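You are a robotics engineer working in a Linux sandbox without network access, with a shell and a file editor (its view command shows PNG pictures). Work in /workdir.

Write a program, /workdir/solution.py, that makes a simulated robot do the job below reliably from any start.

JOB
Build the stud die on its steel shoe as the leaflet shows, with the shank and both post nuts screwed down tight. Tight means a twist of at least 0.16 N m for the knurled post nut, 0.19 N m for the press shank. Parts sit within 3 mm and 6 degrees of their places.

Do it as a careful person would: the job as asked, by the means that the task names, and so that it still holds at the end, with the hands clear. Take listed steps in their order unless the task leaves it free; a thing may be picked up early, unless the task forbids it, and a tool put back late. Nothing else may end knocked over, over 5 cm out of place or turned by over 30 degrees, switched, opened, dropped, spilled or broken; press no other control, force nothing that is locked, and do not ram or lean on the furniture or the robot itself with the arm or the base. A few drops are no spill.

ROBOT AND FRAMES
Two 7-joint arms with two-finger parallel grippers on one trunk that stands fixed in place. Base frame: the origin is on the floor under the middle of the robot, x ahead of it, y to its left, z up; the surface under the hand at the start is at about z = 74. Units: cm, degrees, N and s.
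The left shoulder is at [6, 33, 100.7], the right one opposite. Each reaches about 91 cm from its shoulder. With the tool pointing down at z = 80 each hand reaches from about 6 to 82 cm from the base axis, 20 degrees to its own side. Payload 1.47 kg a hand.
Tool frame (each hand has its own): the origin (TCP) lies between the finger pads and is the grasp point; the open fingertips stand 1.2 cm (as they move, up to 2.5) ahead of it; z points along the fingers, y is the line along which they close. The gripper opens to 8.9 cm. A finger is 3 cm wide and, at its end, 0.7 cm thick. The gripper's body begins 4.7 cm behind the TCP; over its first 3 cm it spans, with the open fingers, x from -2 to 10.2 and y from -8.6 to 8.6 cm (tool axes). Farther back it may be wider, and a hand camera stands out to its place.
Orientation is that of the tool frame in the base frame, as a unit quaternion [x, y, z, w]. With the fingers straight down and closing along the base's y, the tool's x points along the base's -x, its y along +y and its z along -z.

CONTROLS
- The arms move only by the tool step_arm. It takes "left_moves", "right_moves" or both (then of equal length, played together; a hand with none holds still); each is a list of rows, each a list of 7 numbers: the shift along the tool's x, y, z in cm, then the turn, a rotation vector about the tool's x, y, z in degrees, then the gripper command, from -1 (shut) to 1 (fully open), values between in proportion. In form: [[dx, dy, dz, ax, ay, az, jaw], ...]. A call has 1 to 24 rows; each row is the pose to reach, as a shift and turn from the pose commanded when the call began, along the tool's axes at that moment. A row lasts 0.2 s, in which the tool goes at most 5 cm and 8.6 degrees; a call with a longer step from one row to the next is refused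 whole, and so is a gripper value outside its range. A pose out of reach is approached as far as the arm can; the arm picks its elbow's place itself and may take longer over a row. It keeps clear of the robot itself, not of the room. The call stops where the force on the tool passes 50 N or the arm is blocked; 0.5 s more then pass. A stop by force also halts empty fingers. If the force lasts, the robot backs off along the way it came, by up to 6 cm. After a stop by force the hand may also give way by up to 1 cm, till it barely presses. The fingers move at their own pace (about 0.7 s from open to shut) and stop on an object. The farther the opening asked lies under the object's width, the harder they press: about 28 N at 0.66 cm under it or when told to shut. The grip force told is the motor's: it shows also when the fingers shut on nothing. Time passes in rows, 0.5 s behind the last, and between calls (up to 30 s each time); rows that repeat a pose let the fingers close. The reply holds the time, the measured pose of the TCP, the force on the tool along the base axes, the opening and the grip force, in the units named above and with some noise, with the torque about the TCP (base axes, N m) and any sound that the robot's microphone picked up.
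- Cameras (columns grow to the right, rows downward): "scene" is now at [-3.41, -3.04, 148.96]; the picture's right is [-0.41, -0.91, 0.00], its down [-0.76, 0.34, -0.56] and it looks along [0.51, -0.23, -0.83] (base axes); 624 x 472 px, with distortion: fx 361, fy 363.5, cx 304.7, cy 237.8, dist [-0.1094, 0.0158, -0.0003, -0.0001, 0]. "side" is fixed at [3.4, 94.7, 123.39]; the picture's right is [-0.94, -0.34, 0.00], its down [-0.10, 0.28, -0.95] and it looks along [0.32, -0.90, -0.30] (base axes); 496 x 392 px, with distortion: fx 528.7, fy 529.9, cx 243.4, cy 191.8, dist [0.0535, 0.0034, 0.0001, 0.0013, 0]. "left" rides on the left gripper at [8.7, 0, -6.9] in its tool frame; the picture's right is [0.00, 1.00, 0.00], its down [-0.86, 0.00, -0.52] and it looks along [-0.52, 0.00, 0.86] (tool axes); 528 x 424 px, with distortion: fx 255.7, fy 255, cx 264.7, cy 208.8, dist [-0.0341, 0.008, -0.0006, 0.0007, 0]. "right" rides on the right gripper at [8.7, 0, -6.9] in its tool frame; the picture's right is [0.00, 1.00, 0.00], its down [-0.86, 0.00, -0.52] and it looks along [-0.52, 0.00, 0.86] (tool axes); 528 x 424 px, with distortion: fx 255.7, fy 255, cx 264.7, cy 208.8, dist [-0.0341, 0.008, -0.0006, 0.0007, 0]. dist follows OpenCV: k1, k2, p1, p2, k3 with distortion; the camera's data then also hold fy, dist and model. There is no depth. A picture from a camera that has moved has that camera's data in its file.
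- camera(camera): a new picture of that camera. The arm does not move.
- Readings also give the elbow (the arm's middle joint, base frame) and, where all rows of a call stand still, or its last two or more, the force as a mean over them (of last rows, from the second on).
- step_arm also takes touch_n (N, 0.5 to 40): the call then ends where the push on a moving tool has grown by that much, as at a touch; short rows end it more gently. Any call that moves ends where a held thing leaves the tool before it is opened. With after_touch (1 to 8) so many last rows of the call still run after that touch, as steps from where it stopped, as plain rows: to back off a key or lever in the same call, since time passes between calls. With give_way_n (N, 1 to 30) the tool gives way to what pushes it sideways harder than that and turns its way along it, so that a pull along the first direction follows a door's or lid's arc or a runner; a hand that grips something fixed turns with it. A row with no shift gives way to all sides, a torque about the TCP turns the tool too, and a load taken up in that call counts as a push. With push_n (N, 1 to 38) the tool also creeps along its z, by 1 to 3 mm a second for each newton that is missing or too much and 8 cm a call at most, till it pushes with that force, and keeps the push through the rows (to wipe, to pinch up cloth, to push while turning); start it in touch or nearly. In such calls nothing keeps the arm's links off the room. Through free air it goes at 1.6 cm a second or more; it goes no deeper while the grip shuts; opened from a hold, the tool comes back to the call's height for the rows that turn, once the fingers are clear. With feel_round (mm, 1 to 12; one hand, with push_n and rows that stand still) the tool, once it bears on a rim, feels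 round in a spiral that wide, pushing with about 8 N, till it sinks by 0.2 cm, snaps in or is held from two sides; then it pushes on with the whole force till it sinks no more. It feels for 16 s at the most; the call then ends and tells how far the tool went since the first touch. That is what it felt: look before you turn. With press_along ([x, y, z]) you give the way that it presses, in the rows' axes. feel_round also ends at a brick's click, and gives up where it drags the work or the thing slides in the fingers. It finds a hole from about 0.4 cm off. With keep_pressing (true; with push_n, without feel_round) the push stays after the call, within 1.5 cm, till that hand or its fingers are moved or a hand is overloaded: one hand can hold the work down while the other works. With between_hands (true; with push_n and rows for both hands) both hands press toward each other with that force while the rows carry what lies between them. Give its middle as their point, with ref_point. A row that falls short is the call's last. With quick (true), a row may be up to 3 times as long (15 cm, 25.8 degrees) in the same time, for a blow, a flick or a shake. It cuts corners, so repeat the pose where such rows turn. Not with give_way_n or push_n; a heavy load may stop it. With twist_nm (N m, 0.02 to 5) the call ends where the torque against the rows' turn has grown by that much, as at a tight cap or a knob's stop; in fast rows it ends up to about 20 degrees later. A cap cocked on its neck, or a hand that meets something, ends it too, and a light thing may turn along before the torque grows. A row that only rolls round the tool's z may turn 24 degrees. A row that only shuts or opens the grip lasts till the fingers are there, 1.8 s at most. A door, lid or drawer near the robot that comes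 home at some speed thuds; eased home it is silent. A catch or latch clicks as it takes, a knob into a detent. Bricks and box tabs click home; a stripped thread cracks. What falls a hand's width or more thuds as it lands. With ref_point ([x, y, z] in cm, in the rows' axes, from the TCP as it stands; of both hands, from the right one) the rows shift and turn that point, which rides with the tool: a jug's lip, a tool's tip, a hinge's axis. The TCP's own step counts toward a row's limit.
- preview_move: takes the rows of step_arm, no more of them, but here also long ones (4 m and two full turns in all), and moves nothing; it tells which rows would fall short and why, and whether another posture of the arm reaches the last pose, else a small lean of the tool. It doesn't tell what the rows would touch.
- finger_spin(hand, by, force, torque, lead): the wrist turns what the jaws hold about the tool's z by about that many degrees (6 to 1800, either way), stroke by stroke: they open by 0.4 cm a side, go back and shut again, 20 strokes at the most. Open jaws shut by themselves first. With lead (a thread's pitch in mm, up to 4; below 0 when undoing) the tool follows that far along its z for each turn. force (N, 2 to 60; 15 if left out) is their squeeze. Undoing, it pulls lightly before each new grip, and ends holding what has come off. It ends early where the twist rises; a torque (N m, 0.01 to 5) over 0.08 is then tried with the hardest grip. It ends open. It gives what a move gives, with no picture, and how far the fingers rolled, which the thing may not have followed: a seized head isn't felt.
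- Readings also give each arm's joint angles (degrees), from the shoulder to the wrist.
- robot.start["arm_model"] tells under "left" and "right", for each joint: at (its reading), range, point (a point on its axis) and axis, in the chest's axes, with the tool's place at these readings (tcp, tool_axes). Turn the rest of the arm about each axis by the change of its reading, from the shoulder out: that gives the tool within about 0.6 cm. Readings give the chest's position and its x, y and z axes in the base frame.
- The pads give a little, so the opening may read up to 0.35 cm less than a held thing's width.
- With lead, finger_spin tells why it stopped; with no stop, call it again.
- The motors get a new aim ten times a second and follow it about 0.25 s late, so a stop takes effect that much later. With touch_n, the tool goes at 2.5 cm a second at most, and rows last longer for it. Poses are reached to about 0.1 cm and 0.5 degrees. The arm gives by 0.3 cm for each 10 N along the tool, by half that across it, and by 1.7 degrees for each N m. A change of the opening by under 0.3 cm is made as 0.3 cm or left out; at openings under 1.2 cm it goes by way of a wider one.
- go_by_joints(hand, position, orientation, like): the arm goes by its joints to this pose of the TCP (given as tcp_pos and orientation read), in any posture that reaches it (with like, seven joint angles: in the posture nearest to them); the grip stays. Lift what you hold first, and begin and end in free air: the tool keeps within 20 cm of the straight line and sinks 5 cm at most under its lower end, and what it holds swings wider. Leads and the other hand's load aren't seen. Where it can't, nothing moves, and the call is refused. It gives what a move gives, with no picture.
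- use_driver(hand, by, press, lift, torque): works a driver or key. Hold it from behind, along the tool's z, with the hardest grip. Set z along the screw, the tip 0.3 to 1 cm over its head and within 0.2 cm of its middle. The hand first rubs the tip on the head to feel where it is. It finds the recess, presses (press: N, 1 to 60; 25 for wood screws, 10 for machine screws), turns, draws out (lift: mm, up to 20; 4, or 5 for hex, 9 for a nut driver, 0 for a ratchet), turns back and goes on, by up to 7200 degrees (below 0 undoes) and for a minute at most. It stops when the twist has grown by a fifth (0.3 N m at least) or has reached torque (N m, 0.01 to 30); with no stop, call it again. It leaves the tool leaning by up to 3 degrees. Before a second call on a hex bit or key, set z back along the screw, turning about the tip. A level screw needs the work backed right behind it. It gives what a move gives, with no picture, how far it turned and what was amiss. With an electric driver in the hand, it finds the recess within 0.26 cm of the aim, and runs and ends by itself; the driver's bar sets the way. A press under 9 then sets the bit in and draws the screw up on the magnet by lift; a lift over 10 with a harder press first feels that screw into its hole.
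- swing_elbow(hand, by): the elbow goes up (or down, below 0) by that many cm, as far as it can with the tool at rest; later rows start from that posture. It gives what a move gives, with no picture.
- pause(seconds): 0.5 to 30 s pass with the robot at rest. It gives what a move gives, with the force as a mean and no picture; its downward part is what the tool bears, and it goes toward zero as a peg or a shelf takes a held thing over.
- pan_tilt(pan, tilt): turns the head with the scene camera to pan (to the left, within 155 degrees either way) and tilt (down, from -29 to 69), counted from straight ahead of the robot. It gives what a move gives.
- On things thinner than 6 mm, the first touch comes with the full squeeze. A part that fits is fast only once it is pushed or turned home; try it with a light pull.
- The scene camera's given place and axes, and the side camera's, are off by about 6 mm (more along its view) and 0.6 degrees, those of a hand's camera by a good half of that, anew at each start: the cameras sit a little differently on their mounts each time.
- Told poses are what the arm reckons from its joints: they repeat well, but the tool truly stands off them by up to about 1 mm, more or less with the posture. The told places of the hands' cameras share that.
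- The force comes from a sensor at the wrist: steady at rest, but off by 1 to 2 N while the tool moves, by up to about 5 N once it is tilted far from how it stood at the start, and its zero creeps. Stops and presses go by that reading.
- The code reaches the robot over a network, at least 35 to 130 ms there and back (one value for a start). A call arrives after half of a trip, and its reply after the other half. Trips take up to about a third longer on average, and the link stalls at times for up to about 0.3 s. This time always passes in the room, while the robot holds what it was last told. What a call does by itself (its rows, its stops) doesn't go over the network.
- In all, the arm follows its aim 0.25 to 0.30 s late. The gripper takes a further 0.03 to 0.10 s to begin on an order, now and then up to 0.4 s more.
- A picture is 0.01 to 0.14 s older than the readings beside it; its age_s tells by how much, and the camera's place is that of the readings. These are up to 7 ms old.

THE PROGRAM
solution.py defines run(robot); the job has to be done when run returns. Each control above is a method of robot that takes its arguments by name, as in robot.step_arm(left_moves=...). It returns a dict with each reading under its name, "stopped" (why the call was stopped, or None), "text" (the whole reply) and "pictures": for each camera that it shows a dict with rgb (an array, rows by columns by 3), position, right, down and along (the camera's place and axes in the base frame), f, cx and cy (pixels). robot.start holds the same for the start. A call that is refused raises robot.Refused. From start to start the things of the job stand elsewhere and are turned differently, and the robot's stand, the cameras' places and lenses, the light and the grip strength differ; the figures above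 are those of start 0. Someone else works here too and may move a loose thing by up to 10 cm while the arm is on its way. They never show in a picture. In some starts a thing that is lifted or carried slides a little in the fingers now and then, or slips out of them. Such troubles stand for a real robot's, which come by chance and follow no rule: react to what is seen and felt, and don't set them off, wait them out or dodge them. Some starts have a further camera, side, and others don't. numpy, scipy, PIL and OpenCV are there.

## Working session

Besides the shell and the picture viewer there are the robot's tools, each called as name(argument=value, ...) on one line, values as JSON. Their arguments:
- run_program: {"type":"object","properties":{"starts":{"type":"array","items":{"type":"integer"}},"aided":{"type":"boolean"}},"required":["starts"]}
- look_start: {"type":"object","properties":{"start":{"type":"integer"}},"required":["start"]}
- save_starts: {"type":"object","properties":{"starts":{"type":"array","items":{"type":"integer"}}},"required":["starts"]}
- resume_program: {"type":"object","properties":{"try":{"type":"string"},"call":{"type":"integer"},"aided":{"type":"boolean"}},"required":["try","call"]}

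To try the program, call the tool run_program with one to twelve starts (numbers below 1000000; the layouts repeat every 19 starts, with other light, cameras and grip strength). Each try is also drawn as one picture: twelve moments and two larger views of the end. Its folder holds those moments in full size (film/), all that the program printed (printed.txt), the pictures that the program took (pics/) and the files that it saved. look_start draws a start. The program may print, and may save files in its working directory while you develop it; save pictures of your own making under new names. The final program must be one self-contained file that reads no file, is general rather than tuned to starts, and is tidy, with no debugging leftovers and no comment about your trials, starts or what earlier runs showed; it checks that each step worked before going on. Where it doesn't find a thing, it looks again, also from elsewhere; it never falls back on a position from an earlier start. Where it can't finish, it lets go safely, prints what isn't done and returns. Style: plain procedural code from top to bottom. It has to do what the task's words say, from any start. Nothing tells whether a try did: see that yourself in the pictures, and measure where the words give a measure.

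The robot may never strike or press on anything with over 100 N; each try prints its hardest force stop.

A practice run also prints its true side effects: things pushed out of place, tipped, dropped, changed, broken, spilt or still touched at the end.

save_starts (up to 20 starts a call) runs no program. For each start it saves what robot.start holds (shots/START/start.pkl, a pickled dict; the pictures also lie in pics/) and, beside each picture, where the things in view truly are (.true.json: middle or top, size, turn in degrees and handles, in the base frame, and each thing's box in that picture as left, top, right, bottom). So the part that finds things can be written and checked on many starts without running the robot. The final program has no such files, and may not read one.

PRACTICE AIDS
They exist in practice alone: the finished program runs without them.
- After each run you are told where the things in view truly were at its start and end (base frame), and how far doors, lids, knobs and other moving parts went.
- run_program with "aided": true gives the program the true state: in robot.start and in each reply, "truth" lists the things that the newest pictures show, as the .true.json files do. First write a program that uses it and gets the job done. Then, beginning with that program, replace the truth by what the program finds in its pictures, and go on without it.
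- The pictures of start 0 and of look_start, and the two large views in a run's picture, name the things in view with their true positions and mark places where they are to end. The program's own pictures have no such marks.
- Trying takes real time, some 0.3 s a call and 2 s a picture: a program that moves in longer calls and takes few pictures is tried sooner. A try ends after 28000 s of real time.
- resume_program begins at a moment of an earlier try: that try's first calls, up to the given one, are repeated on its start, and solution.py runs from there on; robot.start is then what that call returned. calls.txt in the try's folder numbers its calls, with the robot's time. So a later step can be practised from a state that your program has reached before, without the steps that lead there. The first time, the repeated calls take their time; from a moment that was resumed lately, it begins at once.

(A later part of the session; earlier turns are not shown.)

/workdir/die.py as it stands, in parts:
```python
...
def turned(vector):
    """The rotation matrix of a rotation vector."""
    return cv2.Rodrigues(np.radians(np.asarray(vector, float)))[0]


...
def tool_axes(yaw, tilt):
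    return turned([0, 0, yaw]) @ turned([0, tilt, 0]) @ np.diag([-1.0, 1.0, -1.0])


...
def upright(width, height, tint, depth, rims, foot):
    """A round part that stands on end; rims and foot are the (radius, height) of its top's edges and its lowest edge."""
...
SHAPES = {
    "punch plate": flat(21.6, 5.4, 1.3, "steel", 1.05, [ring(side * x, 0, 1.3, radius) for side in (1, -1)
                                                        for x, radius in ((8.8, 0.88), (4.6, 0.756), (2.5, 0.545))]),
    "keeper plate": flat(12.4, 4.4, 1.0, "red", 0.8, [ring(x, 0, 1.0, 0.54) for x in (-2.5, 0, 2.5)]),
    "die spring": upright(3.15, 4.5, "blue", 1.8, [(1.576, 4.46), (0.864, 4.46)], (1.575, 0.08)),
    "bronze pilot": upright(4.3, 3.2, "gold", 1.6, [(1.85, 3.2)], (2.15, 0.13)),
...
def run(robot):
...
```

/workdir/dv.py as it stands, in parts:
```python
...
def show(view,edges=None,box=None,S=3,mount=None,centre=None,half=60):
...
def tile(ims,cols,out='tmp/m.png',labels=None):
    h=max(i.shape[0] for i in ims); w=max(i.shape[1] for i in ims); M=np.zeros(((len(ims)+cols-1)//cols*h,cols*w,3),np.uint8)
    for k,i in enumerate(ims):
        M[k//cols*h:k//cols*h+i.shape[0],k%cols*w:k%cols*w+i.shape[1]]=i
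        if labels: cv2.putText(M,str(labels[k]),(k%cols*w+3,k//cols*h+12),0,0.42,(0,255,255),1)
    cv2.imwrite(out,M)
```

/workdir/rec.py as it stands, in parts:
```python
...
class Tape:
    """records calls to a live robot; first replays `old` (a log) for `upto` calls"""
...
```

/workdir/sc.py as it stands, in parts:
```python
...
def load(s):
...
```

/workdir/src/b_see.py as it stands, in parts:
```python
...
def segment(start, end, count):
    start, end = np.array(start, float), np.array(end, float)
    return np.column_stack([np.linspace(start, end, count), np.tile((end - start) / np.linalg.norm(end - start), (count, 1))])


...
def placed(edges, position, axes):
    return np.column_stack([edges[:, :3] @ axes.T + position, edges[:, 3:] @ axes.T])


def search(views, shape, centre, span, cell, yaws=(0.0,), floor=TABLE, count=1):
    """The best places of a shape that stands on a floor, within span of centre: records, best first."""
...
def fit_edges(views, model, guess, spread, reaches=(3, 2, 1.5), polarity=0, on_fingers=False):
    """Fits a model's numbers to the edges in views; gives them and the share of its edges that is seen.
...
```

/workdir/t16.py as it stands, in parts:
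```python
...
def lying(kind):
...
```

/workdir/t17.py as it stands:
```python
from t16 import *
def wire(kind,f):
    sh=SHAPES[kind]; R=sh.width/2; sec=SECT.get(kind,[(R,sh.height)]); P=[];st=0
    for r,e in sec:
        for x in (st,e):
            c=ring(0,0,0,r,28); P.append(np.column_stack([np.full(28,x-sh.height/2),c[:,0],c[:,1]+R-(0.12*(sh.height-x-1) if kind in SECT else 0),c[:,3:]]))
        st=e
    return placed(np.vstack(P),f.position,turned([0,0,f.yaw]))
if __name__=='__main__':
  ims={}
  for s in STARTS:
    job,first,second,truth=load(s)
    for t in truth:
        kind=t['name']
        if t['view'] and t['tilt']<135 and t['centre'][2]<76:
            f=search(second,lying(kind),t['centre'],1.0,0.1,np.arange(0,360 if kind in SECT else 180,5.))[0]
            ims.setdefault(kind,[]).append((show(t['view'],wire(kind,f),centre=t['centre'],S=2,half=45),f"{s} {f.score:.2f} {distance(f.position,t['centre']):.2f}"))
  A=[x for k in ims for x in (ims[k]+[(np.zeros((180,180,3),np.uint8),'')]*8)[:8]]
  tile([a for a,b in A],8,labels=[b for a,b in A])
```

View /workdir/tmp/m.png

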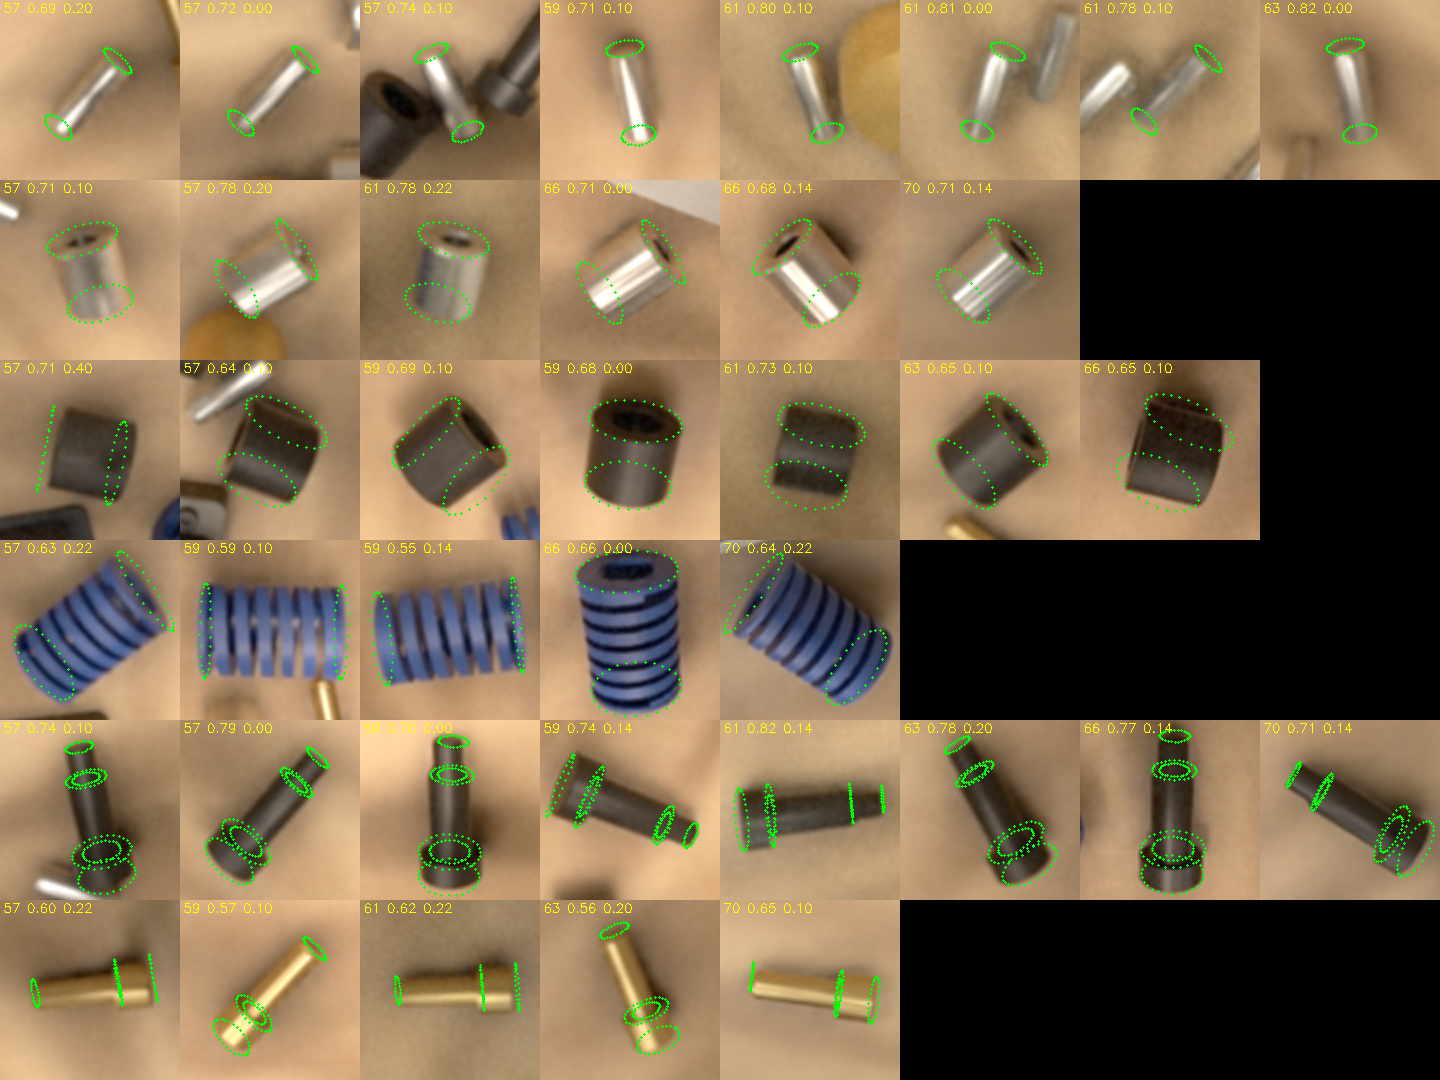

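```bash
cd /workdir; cat > t18.py <<'E'
from t17 import *
def lying2(kind,ys):
    sh=lying(kind); h=SHAPES[kind].height/2; r=sh.width/2; z=1.75*r
    sh.edges=np.vstack([segment((0.35-h,y*r,z),(h-0.35,y*r,z),10) for y in ys]); return sh
ims=[]
for s in STARTS:
    job,first,second,truth=load(s)
    for t in truth:
        kind=t['name']
        if kind=='stop collar' and 45<t['tilt']<135:
            f=search(second,lying(kind),t['centre'],1.0,0.1,np.arange(0,180,5.))[0]
            sh=lying2(kind,(-.6,-.45,-.3,-.15,0,.15,.3,.45,.6))
            sc=[search(V,sh,f.position,0.01,0.1,[f.yaw+d])[0].score for V in (second,[t['view'] or second[0]]) for d in (0,90)]
            print(s,np.round(sc,2))
            if sc[1]>sc[0]: f.yaw+=90
            if t['view']: ims.append(show(t['view'],wire(kind,f),centre=t['centre'],S=2,half=45))
tile(ims,8)
E
python t18.py
```

```text
57 [ 0.6  -0.19  0.23 -0.14]
57 [-0.38  0.63 -0.21  0.48]
59 [-0.33  0.64 -0.09  0.29]
59 [ 0.65 -0.32  0.57 -0.15]
61 [-0.22  0.59 -0.24  0.4 ]
63 [ 0.69 -0.3   0.55 -0.25]
63 [-0.34  0.67 -0.28  0.39]
66 [-0.34  0.61 -0.04  0.4 ]
66 [ 0.61 -0.31  0.68 -0.42]
```

View /workdir/tmp/m.png

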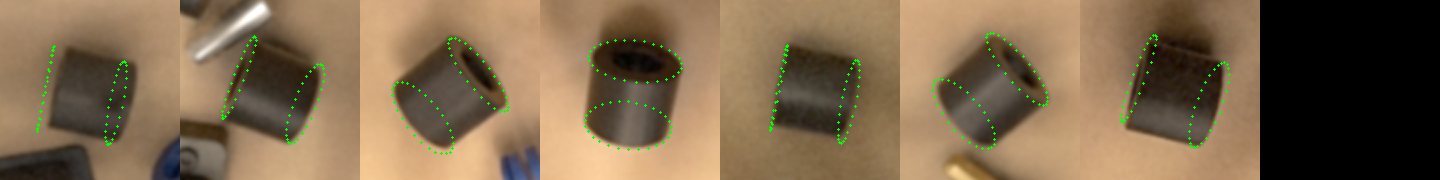

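```bash
cd /workdir; cat > hs.py <<'E'
"""collects held views (first per grip and repeats) of runs into tmp/held_RUN.pkl"""
import sys,glob,types,io,contextlib,pickle,copy,rec,numpy as np
def collect(d):
    old=types.ModuleType('old'); exec(open(d+'/code.txt').read(),old.__dict__); out=[]; mh=old.measure_held; seen=[]
    def spy(job,view,*a):
        g=job.held; n=sum(x is g for x in seen); seen.append(g)
        if n<2:
            v=types.SimpleNamespace(**vars(view)); v.image=(np.clip(v.image,0,1)*255+.5).astype(np.uint8); v.layers=None; v.free=v.free.copy(); v.mount=v.mount.copy()
            out.append((d[-2:],n,v,copy.deepcopy(g)))
        return mh(job,view,*a)
    old.measure_held=spy
    with contextlib.redirect_stdout(io.StringIO()):
        try: old.run(rec.Tape(None,d+'/log.pkl'))
        except (rec.End,Exception): pass
    pickle.dump(out,open('tmp/held_'+d.split('/')[1]+'.pkl','wb'))
def each(pat='*'):
    for f in sorted(glob.glob(f'tmp/held_{pat}.pkl')):
        for s,n,v,g in pickle.load(open(f,'rb')):
            v.image=v.image.astype(np.float32)/255; yield s,n,v,g
if __name__=='__main__':
    for d in sorted(glob.glob(f'runs/{sys.argv[1]}*')): collect(d)
E
time python hs.py 019; cat > t19.py <<'E'
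from dv import *; import hs
def fit(view,grip,slide,pitch=0):
    shape=SHAPES[grip.part.kind]; upright=tool_axes(0,grip.lean).T
    def model(n,_):
        return placed(np.vstack([shape.edges,shape.foot]),view.position+view.axes@(grip.offset+upright@n[:3]),view.axes@upright@turned([0,n[3],n[4]])),None
    spread=[0.05 if slide else 0.12,0.03,0.15 if slide else 0.03]+([1.5,1e-3] if shape.round else [0.3,0.3])
    return fit_edges([view],model,[0,0,-slide,pitch,0],spread,(4,3,2,1.5))
for s,n,v,g in hs.each():
    F=[fit(v,g,sl) for sl in (0,.3,.55,.8)]
    b=max(F[1:],key=lambda f:f[1])
    if b[1]>F[0][1]-0.0 and b[0][2]<-0.15 or F[0][1]<0.45: print(s,n,g.part.kind,g.lean,F[0][0].round(2),round(F[0][1],2),'|',b[0].round(2),round(b[1],2))
E
time python t19.py
```

```text
Still running in the background as job /tmp/bash_jobs.1000/d1a27be2c572 (pid 4929).
```

```bash
cat /tmp/bash_jobs.1000/d1a27be2c572/stdout | cut -c1-140; cat /tmp/bash_jobs.1000/d1a27be2c572/stderr | grep real
```

```text
39 0 nest pin 0 [-0.04 -0.01 -0.    1.54  0.  ] 0.44 | [ 0.02  0.02 -0.45  1.01  0.  ] 0.51
39 0 nest pin 0 [-0.13 -0.    0.    2.34 -0.  ] 0.29 | [-0.02  0.01 -0.33  1.54  0.  ] 0.4
39 0 nest pin 20 [-0.06 -0.01 -0.    0.79  0.  ] 0.84 | [ 0.01 -0.01 -0.22  1.69  0.  ] 0.86
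39 1 punch plate 0 [-0.26  0.04 -0.11  0.81  0.02] 0.36 | [ 0.01 -0.   -0.47 -0.53 -0.04] 0.67
41 0 bronze pilot 0 [-0.09 -0.   -0.03 -0.59  0.  ] 0.74 | [-0.01 -0.   -0.19  0.05 -0.  ] 1.0
41 0 nest pin 20 [-0.01 -0.03  0.    0.51  0.  ] 0.77 | [ 0.11 -0.03 -0.47  2.47  0.  ] 0.82
41 0 punch plate 0 [ 0.02  0.09 -0.03  0.12  0.63] 0.27 | [-0.03 -0.   -0.67 -0.51 -0.04] 0.64
41 1 punch plate 0 [ 0.03  0.09 -0.01  0.06  0.66] 0.24 | [-0.03 -0.   -0.67 -0.49 -0.04] 0.63
41 0 headed dowel 0 [-0.07  0.01 -0.01  0.35 -0.  ] 0.84 | [ 0.01  0.01 -0.16  1.19 -0.  ] 0.86
41 0 headed dowel 0 [-0.15 -0.   -0.01  0.31  0.  ] 0.56 | [ 0.01 -0.   -0.28  1.33  0.  ] 0.62
42 0 nest pin 0 [-0.12 -0.04 -0.    1.36 -0.  ] 0.74 | [ 0.01 -0.05 -0.2   1.87 -0.  ] 0.77
42 0 nest pin 20 [-0.05 -0.02  0.    2.56 -0.  ] 0.74 | [ 0.02 -0.02 -0.22  1.19  0.  ] 0.77
42 0 punch 0 [-0.12  0.01  0.01  1.89  0.  ] 0.51 | [-0.03 -0.01 -0.93  0.35 -0.  ] 0.6
43 0 nest pin 20 [-0.03 -0.02 -0.    0.63 -0.  ] 0.81 | [ 0.02 -0.02 -0.22  1.55 -0.  ] 0.88
43 0 nest pin 10 [-0.07 -0.01 -0.    0.08 -0.  ] 0.65 | [ 0.05 -0.01 -0.3   1.08 -0.  ] 0.69
43 0 punch 0 [-0.1  -0.03 -0.01  0.9  -0.  ] 0.56 | [ 0.03 -0.01 -0.2   1.22 -0.  ] 0.64
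46 0 nest pin 20 [ 0.01  0.01  0.    0.85 -0.  ] 0.81 | [ 0.09  0.01 -0.29  2.15 -0.  ] 0.84
46 0 nest pin 20 [-0.06 -0.03 -0.    1.35  0.  ] 0.73 | [-0.23 -0.03 -1.24  2.12 -0.  ] 0.84
46 0 punch 0 [-0.08  0.02 -0.01 -1.11 -0.  ] 0.62 | [ 0.06  0.02 -0.29  1.13  0.  ] 0.66
46 0 punch 0 [-0.03  0.01 -0.01  0.18 -0.  ] 0.89 | [ 0.05  0.01 -0.16  0.62 -0.  ] 0.94
47 0 nest pin 20 [-0.02  0.   -0.    0.82 -0.  ] 0.73 | [ 0.07 -0.   -0.3   1.91 -0.  ] 0.73
47 0 nest pin 0 [-0.03  0.    0.    1.56 -0.  ] 0.37 | [-0.01 -0.01 -0.29  1.08 -0.  ] 0.47
47 0 punch 10 [-0.17  0.    0.01  2.06 -0.  ] 0.64 | [ 0.07 -0.   -0.58 -3.03 -0.  ] 0.68
48 0 anvil 10 [-0.07 -0.    0.    0.18  0.  ] 0.8 | [ 0.01 -0.01 -0.17  0.8  -0.  ] 0.8
48 0 nest pin 0 [-0.13  0.    0.    2.81  0.  ] 0.4 | [ 0.03 -0.01 -0.35 -0.08  0.  ] 0.49
52 0 nest pin 20 [-0.15 -0.   -0.    1.24  0.  ] 0.79 | [-0.05 -0.   -0.34  2.54  0.  ] 0.8
52 0 punch 0 [-0.27  0.01 -0.01 -0.24 -0.  ] 0.38 | [ 0.01  0.01 -0.51  1.38  0.  ] 0.62
53 0 nest pin 20 [ 0.01 -0.03 -0.    0.55  0.  ] 0.86 | [ 0.06 -0.03 -0.17  1.29  0.  ] 0.88
real	11m50.286s
real	0m28.251s
```

```bash
cd /workdir; wc -l src/*.py; cat build.sh; cat src/a_base.py
```

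```text
  230 src/a_base.py
  202 src/b_see.py
   96 src/c_shapes.py
  204 src/d_survey.py
  506 src/e_handle.py
 1238 total
cd /workdir && cat src/[a-z]_*.py > die.py
"""Builds the stud die on its shoe, step by step as the leaflet shows.

The hand cameras are first calibrated on the shoe's pockets and on their own
fingers, and the table is surveyed. Each part is then looked at from close by,
gripped, measured in the fingers against its seat, lowered by touch and checked.
Lengths are in cm and angles in degrees. A tool pose is a position, a yaw (at 0
the camera is on the robot's side) and a tilt (above 0 the camera's side is up).
"""
from contextlib import suppress
from types import SimpleNamespace as Record

import cv2
import numpy as np
from scipy.optimize import least_squares
from scipy.spatial.transform import Rotation

TABLE = 74.0
HANDS = ("right", "left")
SHOULDER = {"right": np.array([6.0, -33.0, 100.7]), "left": np.array([6.0, 33.0, 100.7])}
MIRROR = {"right": 1, "left": -1}
OPEN = 8.88
HIGH = 105.0
UP = np.array([0.0, 0.0, 1.0])
CAMERA_AT = np.array([8.664, 0.0, -6.923])
CAMERA_AXES = np.array([[0.0, 1.0, 0.0], [-0.85591, 0.0, -0.51713], [-0.51713, 0.0, 0.85591]])


class Trouble(Exception):
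    """A step did not go as it should."""


class OutOfReach(Trouble):
    """The arm fell short of a pose."""


# ---------------------------------------------------------------- geometry

def wrap(angle):
    return (angle + 180.0) % 360.0 - 180.0


def turned(vector):
    """The rotation matrix of a rotation vector."""
    return cv2.Rodrigues(np.radians(np.asarray(vector, float)))[0]


def heading(angle):
    return np.array([np.cos(np.radians(angle)), np.sin(np.radians(angle)), 0.0])


def at_height(point, z):
    return np.array([point[0], point[1], z], float)


def distance(a, b):
    """The distance between two points as seen from above."""
    return float(np.hypot(a[0] - b[0], a[1] - b[1]))


def bearing(hand, point):
    return np.degrees(np.arctan2(point[1] - SHOULDER[hand][1], point[0] - SHOULDER[hand][0]))


def tool_axes(yaw, tilt):
    return turned([0, 0, yaw]) @ turned([0, tilt, 0]) @ np.diag([-1.0, 1.0, -1.0])


def wrist_turn(hand, point, yaw):
    """How far the last joint stands from its middle with the tool at this yaw."""
    return wrap(bearing(hand, point) - yaw - 180.0)


def fingertip(opening):
    """How far the fingertips stand ahead of the TCP."""
    return np.sqrt(5.5 ** 2 - (opening / 2 - 0.9) ** 2) - 2.97


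def reaches(hand, position, yaw, tilt):
    """Whether the arm gets its wrist to where this tool pose needs it."""
    along = tool_axes(yaw, tilt)[:, 2]
    flange = position - 26.9 * along - SHOULDER[hand]
    across = flange - (flange @ along) * along
    return 15.0 < np.linalg.norm(flange - 7.6 * across / np.linalg.norm(across)) < 64.0


def within_reach(hand, position, turn, tilt):
    """The nearest position on the way to the shoulder that the tool reaches, and the yaw there."""
    yaw = bearing(hand, position) - 180.0 - turn
    position = np.array(position, float)
    while distance(position, SHOULDER[hand]) > 30 and not reaches(hand, position, yaw, tilt):
        position -= heading(bearing(hand, position))
    return position, yaw


def box_points(x, y, z, spacing=0.4):
    """Points all over the faces of a box given by its three ranges."""
    ticks = [np.linspace(low, high, int(np.ceil((high - low) / spacing)) + 1) for low, high in (x, y, z)]
    points = np.stack(np.meshgrid(*ticks, indexing="ij"), -1)
    outer = np.ones(points.shape[:3], bool)
    outer[1:-1, 1:-1, 1:-1] = False
    return points[outer]


def finger_boxes(opening):
    """Boxes in the tool frame that hold the fingers and their links."""
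    tip, half = fingertip(opening), opening / 2
    boxes = []
    for wide, thick, z in ((1.6, 0.7, (tip - 1.0, tip)), (1.6, 1.35, (tip - 3.2, tip - 1.0)),
                           (1.7, 2.4, (tip - 4.6, tip - 3.2)), (1.7, 3.3, (tip - 5.6, tip - 4.6)),
                           (2.0, min(5.0, 8.7 - half), (-8.5, tip - 5.6))):
        boxes += [((-wide, wide), (half, half + thick), z), ((-wide, wide), (-half - thick, -half), z)]
    return boxes


# ------------------------------------------------------------------ motion

def tcp(job, hand):
    return np.array(job.reading[hand + "_tcp_pos"], float)


def read_pose(job, hand):
    return tcp(job, hand), Rotation.from_quat(job.reading[hand + "_orientation"]).as_matrix()


def attitude(axes):
    """The yaw and tilt of a tool's axes."""
    yaw = np.degrees(np.arctan2(-axes[0, 1], axes[1, 1]))
    return yaw, np.degrees(np.arctan2(-axes[:, 2] @ heading(yaw), -axes[2, 2]))


def opening_of(job, hand):
    return job.reading[hand + "_grip_width"]


def command(job, control, **arguments):
    """Works one of the robot's controls and keeps its readings."""
    try:
        job.reading = getattr(job.robot, control)(**arguments)
    except job.robot.Refused as refusal:
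        raise Trouble("%s was refused: %s" % (control, refusal)) from None


def follow(job, hand, poses, **options):
    """Plays (position, axes) poses as rows; tells whether a touch or a force stopped them.

    Rows count from the pose last commanded, which is reckoned in job.aim and drawn toward the readings.
    """
    jaw = float(np.clip(job.opening[hand] / (OPEN / 2) - 1, -1, 1))
    for first in range(0, len(poses), 24):
        batch, (origin, axes) = poses[first:first + 24], job.aim[hand]
        rows = [[*(axes.T @ (position - origin)).tolist(),
                 *Rotation.from_matrix(axes.T @ aim).as_rotvec(degrees=True).tolist(), jaw] for position, aim in batch]
        command(job, "step_arm", **{hand + "_moves": rows}, **options)
        job.aim[hand] = read_pose(job, hand)
        if "left the tool" in job.reading["text"]:
            raise Trouble("the part slipped out of the fingers")
        if "out of reach" in job.reading["text"]:
            raise OutOfReach("the %s arm fell short" % hand)
        job.aim[hand] = batch[-1]
        if job.reading["stopped"]:
            position, axes = min(batch, key=lambda pose: np.linalg.norm(pose[0] - tcp(job, hand)))
            job.aim[hand] = at_height(position, tcp(job, hand)[2]), axes
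            break
    (position, axes), (seen_position, seen_axes) = job.aim[hand], read_pose(job, hand)
    shift, turn = seen_position - position, Rotation.from_matrix(axes.T @ seen_axes).as_rotvec(degrees=True)
    if np.linalg.norm(shift) > 0.3 or np.linalg.norm(turn) > 1.2:
        job.aim[hand] = seen_position, seen_axes
    elif "touch_n" not in options:
        job.aim[hand] = position + 0.35 * shift, axes @ turned(0.25 * turn)
    return bool(job.reading["stopped"])


def straight_line(hand, start, goal, stride):
    """Poses between two (position, turn, tilt) poses, near enough to each other to be rows."""
    yaws = [bearing(hand, position) - 180.0 - turn for position, turn, _ in (start, goal)]
    count = int(max(1, np.ceil(np.linalg.norm(goal[0] - start[0]) / stride),
                    np.ceil(np.hypot(yaws[1] - yaws[0], goal[2] - start[2]) / 8.0)))
    return [(start[0] + (goal[0] - start[0]) * share,
             tool_axes(yaws[0] + (yaws[1] - yaws[0]) * share, start[2] + (goal[2] - start[2]) * share))
            for share in np.arange(1, count + 1) / count]


def stance(job, hand):
    """The tool's present (position, turn, tilt)."""
    position, (yaw, tilt) = job.aim[hand][0], attitude(job.aim[hand][1])
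    last_joint = job.reading[hand + "_joint angles"][6] * MIRROR[hand]
    return position, last_joint + wrap(wrist_turn(hand, position, yaw) - last_joint), tilt


def pass_through(job, hand, poses):
    """Plays poses that lie in free air, and lets the tool come to rest at the last."""
    if follow(job, hand, poses + poses[-1:] * 2):
        raise Trouble("the %s arm was stopped on its way: %s" % (hand, job.reading["stopped"]))


def glide(job, hand, position, yaw, tilt, stride=4.5):
    """Moves the tool in a straight line through free air."""
    goal = np.array(position, float), wrist_turn(hand, position, yaw), tilt
    pass_through(job, hand, straight_line(hand, stance(job, hand), goal, stride))


def unfold(job, hand, position, tilt):
    """Goes by the joints to a pose in free air, with the elbow straight above the arm's line."""
    angle = bearing(hand, position)
    command(job, "go_by_joints", hand=hand, position=[float(value) for value in position],
            orientation=Rotation.from_matrix(tool_axes(angle - 180.0, tilt)).as_quat().tolist(),
            like=[float(MIRROR[hand] * angle), -10, 0, 115, 0, 65, 0])
    job.aim[hand] = read_pose(job, hand)


def rise(job, hand, z):
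    """Takes the tool up to a height, or as far as the arm gets."""
    position, turn, tilt = stance(job, hand)
    if position[2] < z - 0.5:
        with suppress(OutOfReach):
            glide(job, hand, *within_reach(hand, at_height(position, z), turn, tilt), tilt)


def with_room_to_move(job, hand, goal, move):
    """Makes a move; if that winds the arm up to a joint's end, it is unfolded high over the table and the move made anew."""
    with suppress(OutOfReach):
        move()
        if np.abs(job.reading[hand + "_joint angles"][:3]).max() < 152:
            return
    rise(job, hand, HIGH + 3)
    reach = np.clip(distance(goal, SHOULDER[hand]), 36.0, 46.0)
    unfold(job, hand, at_height(SHOULDER[hand] + reach * heading(bearing(hand, goal)), HIGH + 5), stance(job, hand)[2])
    move()
```

```bash
cd /workdir; cat src/b_see.py src/c_shapes.py
```

```text
# ------------------------------------------------------------------ seeing

def look(job, hand):
    """A picture from a hand's camera, freed of distortion, with its colours set against the wood's."""
    picture = job.robot.camera(camera=hand)["pictures"][hand]
    lens = np.array([[picture["f"], 0, picture["cx"]], [0, picture["fy"], picture["cy"]], [0, 0, 1]], float)
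    rows, columns = picture["rgb"].shape[:2]
    maps = cv2.initUndistortRectifyMap(lens, np.array(picture["dist"], float), None, lens, (columns, rows), cv2.CV_32F)
    image = cv2.GaussianBlur(cv2.remap(picture["rgb"].astype(np.float32) / 255, *maps, cv2.INTER_CUBIC), (0, 0), 0.7)
    seen_axes = np.array([picture["right"], picture["down"], picture["along"]], float)
    view = Record(hand=hand, lens=lens, image=image, mount=job.mount[hand], position=tcp(job, hand),
                  axes=Rotation.from_matrix(seen_axes.T @ CAMERA_AXES).as_matrix())

    free = np.zeros((rows, columns), np.uint8)
    free[3:rows - 34, 3:-3] = 1
    for x, y, z in finger_boxes(opening_of(job, hand)):
        corners = box_points((x[0] - 0.1, x[1] + 0.1), (y[0] - 0.1, y[1] + 0.1), z, 9) @ view.axes.T + view.position
        cv2.fillConvexPoly(free, cv2.convexHull(project(view, corners).astype(np.int32)), 0)
    view.free = free

    logs = np.log(np.maximum(image, 0) + 0.03)
    warmth, redness = logs[..., 0] - logs[..., 2], logs[..., 0] - logs[..., 1]
    wood = (free > 0) & (warmth > 0.45) & (redness > 0.2 * warmth) & (redness < 0.55 * warmth)
    if wood.mean() > 0.04:
        job.wood[hand] = np.median(logs[wood], 0)
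    pixels = np.stack([*np.meshgrid(np.arange(columns), np.arange(rows)), np.ones((rows, columns))], -1)
    rays = pixels @ np.linalg.inv(lens).T @ seen_axes
    steepness = np.clip(-rays[..., 2] / np.linalg.norm(rays, axis=2), 0, 1)
    view.layers = np.dstack([logs - job.wood[hand], free * steepness ** 4]).astype(np.float32)
    globals().get("VIEWS", []).append(view)  # DEV
    return view


def camera_matrix(view, mount=None):
    """The 3 x 4 projection of a view; mount is the camera's shift and turn on the gripper."""
    mount = view.mount if mount is None else mount
    axes = CAMERA_AXES @ turned(mount[3:]).T @ view.axes.T
    return view.lens @ np.column_stack([axes, -axes @ (view.position + view.axes @ (CAMERA_AT + mount[:3]))])


def project(view, points, mount=None):
    matrix = camera_matrix(view, mount)
    scaled = points @ matrix[:, :3].T + matrix[:, 3]
    return scaled[:, :2] / np.maximum(scaled[:, 2:], 1e-3)


def blank_out(view, points):
    """Has a view disregard what lies behind the convex hull of some points."""
    ahead = points[points @ camera_matrix(view)[2, :3] + camera_matrix(view)[2, 3] > 1.0]
    if len(ahead):
        cv2.fillConvexPoly(view.free, cv2.convexHull(project(view, ahead).astype(np.int32)), 0)
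        view.layers[..., 3] *= view.free


def from_above(view, z, corner, size, cell):
    """A view's colours and weights on a level grid at height z; columns run along x, rows along y."""
    grid = np.array([[cell, 0, corner[0]], [0, cell, corner[1]], [0, 0, z], [0, 0, 1]])
    return cv2.warpPerspective(view.layers, camera_matrix(view) @ grid, size,
                               flags=cv2.INTER_LINEAR | cv2.WARP_INVERSE_MAP)


def likeness(colours, tint):
    """How much colours, given as logarithms against the wood's, look like a named tint: 0 to 1."""
    light = colours.mean(-1)
    cool, red = colours[..., 2] - colours[..., 0], colours[..., 0] - colours[..., 1]
    if tint == "wood":
        margin = np.minimum(np.minimum((0.24 - np.abs(cool)) / 0.1, (0.13 - np.abs(red)) / 0.06), (light + 0.8) / 0.2)
    elif tint == "steel":
        margin = np.minimum((cool - 0.15) / 0.2, (1.2 - cool) / 0.2)
    elif tint == "dark":
        margin = np.minimum((-0.25 - light) / 0.3, (1.2 - cool) / 0.2)
    elif tint == "blue":
        margin = (cool - 0.9) / 0.3
    elif tint == "red":
        margin = (red - 0.25) / 0.2
    else:
        margin = np.minimum((0.05 - cool) / 0.15 + np.maximum(light, 0) / 0.15, (0.15 - red) / 0.1)
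    return np.clip(margin, 0, 1)


def evidence(views, z, corner, size, cell, tint):
    """Edge directions (as doubled angles) and a tint's likeness at height z, as a mean over views."""
    total, weight = np.zeros((size[1], size[0], 3), np.float32), np.full((size[1], size[0], 1), 0.02, np.float32)
    for view in views:
        patch = from_above(view, z, corner, size, cell)
        share = cv2.erode(patch[..., 3], np.ones((3, 3)))[..., None]
        if share.any():
            height = view.position[2] + 8.0 - z
            dx, dy = (cv2.Sobel(patch, -1, *order, scale=height / (2040 * cell))[..., :3] for order in ((1, 0), (0, 1)))
            xx, yy, xy = (dx * dx).sum(2), (dy * dy).sum(2), (dx * dy).sum(2)
            strength = xx + yy + 0.05 ** 2
            total += share * np.dstack([(xx - yy) / strength, 2 * xy / strength, likeness(patch[..., :3], tint)])
            weight += share
    return total / weight


def ring(x, y, z, radius, count=None):
    """Edge samples of a level circle: rows of a point and a tangent."""
    angles = np.linspace(0, 2 * np.pi, count or int(16 + 12 * radius), endpoint=False)
    cos, sin, flat = np.cos(angles), np.sin(angles), np.zeros(len(angles))
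    return np.column_stack([x + radius * cos, y + radius * sin, z + flat, -sin, cos, flat])


def segment(start, end, count):
    start, end = np.array(start, float), np.array(end, float)
    return np.column_stack([np.linspace(start, end, count), np.tile((end - start) / np.linalg.norm(end - start), (count, 1))])


def outline(length, width, z, inset=0.5):
    """Edge samples of a level rectangle that is long along x, without its corners."""
    x, y = length / 2, width / 2
    sides = [segment((inset - x, sign * y, z), (x - inset, sign * y, z), int(2 * length)) for sign in (1, -1)]
    ends = [segment((sign * x, inset - y, z), (sign * x, y - inset, z), int(4 * width)) for sign in (1, -1)]
    return np.vstack(sides + ends)


def placed(edges, position, axes):
    return np.column_stack([edges[:, :3] @ axes.T + position, edges[:, 3:] @ axes.T])


def search(views, shape, centre, span, cell, yaws=(0.0,), floor=TABLE, count=1):
    """The best places of a shape that stands on a floor, within span of centre: records, best first."""
    margin = int(np.linalg.norm(np.vstack([shape.edges, shape.around])[:, :2], axis=1).max() / cell) + 2
    half = np.ceil(np.broadcast_to(span, 2) / cell).astype(int)
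    corner = np.array(centre[:2]) - (half + margin) * cell
    size = tuple(int(value) for value in 2 * (half + margin) + 1)
    field = evidence(views, floor + shape.edges[0, 2], corner, size, cell, shape.tint)
    scores = []
    for yaw in yaws:
        template = np.zeros((2 * margin + 1, 2 * margin + 1, 3), np.float32)
        edges, face, around = (placed(samples, 0, turned([0, 0, yaw])) for samples in (shape.edges, shape.face, shape.around))
        doubled = -(edges[:, 3] + 1j * edges[:, 4]) ** 2 * 0.7 / len(edges)
        for samples, channel, value in ((edges, 0, doubled.real), (edges, 1, doubled.imag), (face, 2, 0.3 / len(face)),
                                        (around, 2, -0.4 / max(len(around), 1))):
            column, row = (np.round(samples[:, :2] / cell).astype(int) + margin).T
            np.add.at(template, (row, column, channel), value)
        scores.append(cv2.matchTemplate(field, template, cv2.TM_CCORR))
    best, best_yaw = np.max(scores, 0), np.argmax(scores, 0)
    found = []
    for _ in range(count):
        row, column = np.unravel_index(best.argmax(), best.shape)
        found.append(Record(score=float(best[row, column]), yaw=float(yaws[best_yaw[row, column]]),
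                            position=at_height(corner + (np.array([column, row]) + margin) * cell, floor)))
        cv2.circle(best, (int(column), int(row)), int(2.0 / cell), -1.0, -1)
    return found


def nearest_edges(view, pixels, normals, reach, polarity):
    """The strongest edge within reach of each pixel along its normal, and whether there is one.

    Where polarity is not 0 it tells whether the picture has to get brighter or darker along the normal.
    """
    steps = np.arange(-reach - 1, reach + 1.01, 0.25)
    lines = pixels[:, None] + steps[None, :, None] * normals[:, None]
    tangents = (normals @ [[0, 1], [-1, 0]])[:, None]
    profiles = sum(cv2.remap(view.image, (lines + side * tangents).astype(np.float32), None, cv2.INTER_CUBIC)
                   for side in (-1, 0, 1)) / 3
    slopes = profiles[:, 4:] - profiles[:, :-4]
    strength = np.linalg.norm(slopes, axis=2) * (np.reshape(polarity, (-1, 1)) * slopes.sum(2) >= 0)
    peak, each = np.clip(strength.argmax(1), 2, strength.shape[1] - 3), np.arange(len(pixels))
    before, top, after = (strength[each, peak + shift] for shift in (-2, 0, 2))
    offsets = steps[2:-2][peak] + 0.25 * (before - after) / np.minimum(before - 2 * top + after, -1e-9)
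    return pixels + offsets[:, None] * normals, (top > before) & (top > after) & (top > 0.012)


def fit_edges(views, model, guess, spread, reaches=(3, 2, 1.5), polarity=0, on_fingers=False):
    """Fits a model's numbers to the edges in views; gives them and the share of its edges that is seen.

    model(numbers, view) gives the edge samples and the camera's mount; spread is how far each
    number is expected to lie from its guess.
    """
    guess, spread = np.array(guess, float), np.array(spread, float)

    def misses(change):
        parts = []
        for view, (edge, normal, good) in zip(views, sightings):
            edges, mount = model(guess + change * spread, view)
            parts.append(((project(view, edges[good, :3], mount) - edge[good]) * normal[good]).sum(1))
        return np.concatenate(parts)

    def costs(change):
        errors = misses(change)
        return np.concatenate([np.sign(errors) * scale * np.sqrt(np.log1p((errors / scale) ** 2)), 0.7 * change])

    change = np.zeros(len(guess))
    for reach in reaches:
        sightings, visible, scale = [], 0, max(0.3, reach / 4)
        for view in views:
            edges, mount = model(guess + change * spread, view)
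            pixels = project(view, edges[:, :3], mount)
            normal = (project(view, edges[:, :3] + 0.01 * edges[:, 3:], mount) - pixels) @ [[0, -1], [1, 0]]
            normal /= np.linalg.norm(normal, axis=1, keepdims=True) + 1e-12
            edge, good = nearest_edges(view, pixels, normal, reach, polarity)
            clipped = np.clip(pixels, 0, np.array(view.free.shape[::-1]) - 1)
            column, row = clipped.astype(int).T
            inside = (clipped == pixels).all(1) if on_fingers else view.free[row, column] > 0
            sightings.append((edge, normal, good & inside))
            visible += inside.sum()
        change = least_squares(costs, change, method="lm", diff_step=None, max_nfev=60 * len(guess)).x
    return guess + change * spread, float((np.abs(misses(change)) < 0.8).sum() / max(visible, 10))


# ---------------------------------------------------------------- the parts

NOTHING = np.zeros((0, 6))


def flat(length, width, height, tint, depth=None, holes=()):
    """A block that is long along x; depth is how far below its top the fingertips go."""
    return Record(edges=np.vstack([outline(length, width, height), *holes]), face=outline(length - 1.0, width - 1.0, height),
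                  around=NOTHING, foot=NOTHING, round=False, length=length, width=width, height=height, tint=tint, depth=depth)


def upright(width, height, tint, depth, rims, foot):
    """A round part that stands on end; rims and foot are the (radius, height) of its top's edges and its lowest edge."""
    outer, inner = rims[0][0], rims[-1][0]
    face = [(outer + inner) / 2] if len(rims) > 1 else [0.3 * outer, 0.55 * outer, 0.8 * outer]
    return Record(edges=np.vstack([ring(0, 0, z, radius) for radius, z in rims]), foot=ring(0, 0, foot[1], foot[0], 96)[34:63],
                  face=np.vstack([ring(0, 0, height, radius) for radius in face]), around=NOTHING,
                  round=True, length=width, width=width, height=height, tint=tint, depth=depth)


def on_its_side(shape, grooved=False):
    """A shiny round part that lies with its axis along x, on bare wood."""
    half, radius = shape.height / 2, shape.width / 2
    across = [segment((x, -0.45 * radius, 1.8 * radius), (x, 0.45 * radius, 1.8 * radius), 12)
              for x in (-half, half) + grooved * (-0.25, 0.25)]
    streaks = [segment((sign * 0.7, y * radius, 1.8 * radius), (sign * (half - 0.4), y * radius, 1.8 * radius), 6)
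               for y in (-0.85, -0.4, 0.4, 0.85) for sign in (1, -1)]
    return Record(edges=np.vstack(across + streaks), face=outline(shape.height - 0.8, 0.8 * radius, 2 * radius, 0.1),
                  around=outline(shape.height + 2.4, shape.width + 2.4, 0), round=False,
                  length=shape.height, width=shape.width, height=shape.width, tint=shape.tint)


POCKETS = np.vstack([ring(0, 0, 2.39, 2.25)] + [ring(x, 0, 2.39, 1.305) for x in (4.6, -4.6)]
                    + [ring(x, y, 2.39, 0.685) for x in (3.8, -3.8) for y in (3.1, -3.1)])
SHOE = flat(22.6, 10.5, 2.4, "steel", holes=[POCKETS])
RACK = flat(16.0, 7.0, 1.8, "dark")
LEAFLET = Record(edges=segment((-21, 0, 0), (21, 0, 0), 100), tint="steel", around=NOTHING,
                 face=np.vstack([segment((-21, y, 0), (21, y, 0), 100) for y in (0.4, 0.8)]))
SHAPES = {
    "punch plate": flat(21.6, 5.4, 1.3, "steel", 1.05, [ring(side * x, 0, 1.3, radius) for side in (1, -1)
                                                        for x, radius in ((8.8, 0.88), (4.6, 0.756), (2.5, 0.545))]),
    "keeper plate": flat(12.4, 4.4, 1.0, "red", 0.8, [ring(x, 0, 1.0, 0.54) for x in (-2.5, 0, 2.5)]),
    "die spring": upright(3.15, 4.5, "blue", 1.8, [(1.576, 4.46), (0.864, 4.46)], (1.575, 0.08)),
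    "bronze pilot": upright(4.3, 3.2, "gold", 1.6, [(1.85, 3.2)], (2.15, 0.13)),
    "post nut": upright(2.75, 1.2, "steel", 1.0, [(1.35, 1.24), (0.52, 1.19)], (1.375, 0.06)),
    "stop collar": upright(3.0, 2.5, "dark", 1.3, [(1.496, 2.44), (0.943, 2.5)], (1.5, 0.06)),
    "anvil": upright(2.4, 2.6, "steel", 1.0, [(1.1, 2.6), (0.54, 2.42)], (1.2, 0.05)),
    "shank": upright(2.5, 4.15, "steel", 1.6, [(1.1, 4.15)], (1.25, 0.05)),
    "headed dowel": upright(1.6, 4.2, "gold", 1.0, [(0.72, 4.2)], (0.5, 0.25)),
    "nest pin": upright(1.2, 3.4, "steel", 1.1, [(0.5, 3.2)], (0.6, 0.1)),
    "punch": upright(2.16, 4.9, "dark", 0.85, [(1.055, 4.9)], (0.45, 0.1)),
}
LYING = {"shank": on_its_side(SHAPES["shank"], True)}
RACKED = ("headed dowel", "nest pin", "punch")
POST_TOP = 14.45
STUD_TOP = 4.3
FINGER_EDGES = np.vstack([samples * [1, side, 1, side, 1, side] for side in (1, -1) for samples in (
    segment((1.593, 4.95, 0.95), (1.593, 4.65, 0.95), 5), segment((0.9, 4.4, 0.99), (-1.2, 4.4, 0.99), 12),
    segment((-1.5, 4.452, 0.55), (-1.5, 4.452, -2.45), 20), segment((1.5, 5.212, -0.1), (1.5, 5.212, 0.75), 8),
    segment((1.5, 5.318, -2.25), (1.5, 5.3, -0.55), 14))])


def seats(kind, places, foot, mouth, base):
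    """Where parts go: places along and across the base, the height of the part's foot when it is home,
    and the height at which the foot meets what takes it."""
    return [Record(kind=kind, along=along, across=across, foot=TABLE + foot, mouth=TABLE + mouth, base=base, part=None)
            for along, across in places]


def leaflet_steps():
    posts = [(8.8, 0), (-8.8, 0)]
    return (seats("anvil", [(4.6, 0), (-4.6, 0)], 1.3, 2.5, "pockets") + seats("bronze pilot", [(0, 0)], 1.3, 2.5, "pockets")
            + seats("nest pin", [(3.8, 3.1), (3.8, -3.1), (-3.8, 3.1), (-3.8, -3.1)], 1.3, 2.5, "pockets")
            + seats("stop collar", posts, 2.5, POST_TOP, "posts") + seats("die spring", posts, 5.0, POST_TOP, "posts")
            + seats("punch plate", [(0, 0)], 9.5, POST_TOP, "posts")
            + seats("punch", [(4.6, 0), (-4.6, 0)], 6.9, 10.8, "punch plate")
            + seats("keeper plate", [(0, 0)], 11.8, 13.8, "punch plate")
            + seats("headed dowel", [(2.5, 0), (-2.5, 0)], 9.8, 12.8, "keeper plate")
            + seats("shank", [(0, 0)], 12.7, 13.7, "keeper plate") + seats("post nut", posts, 13.3, POST_TOP, "posts"))


def own_point(thing, along, across, z):
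    """A point given along and across a thing, at height z."""
    return at_height(thing.position + along * heading(thing.yaw) + across * heading(thing.yaw + 90), z)


def covers(thing, length, width, point):
    """Whether a point lies in a rectangle round a thing."""
    offset = point - thing.position
    return abs(offset @ heading(thing.yaw)) < length / 2 and abs(offset @ heading(thing.yaw + 90)) < width / 2


def shape_of(part):
    return LYING[part.kind] if part.lying else SHAPES[part.kind]
```

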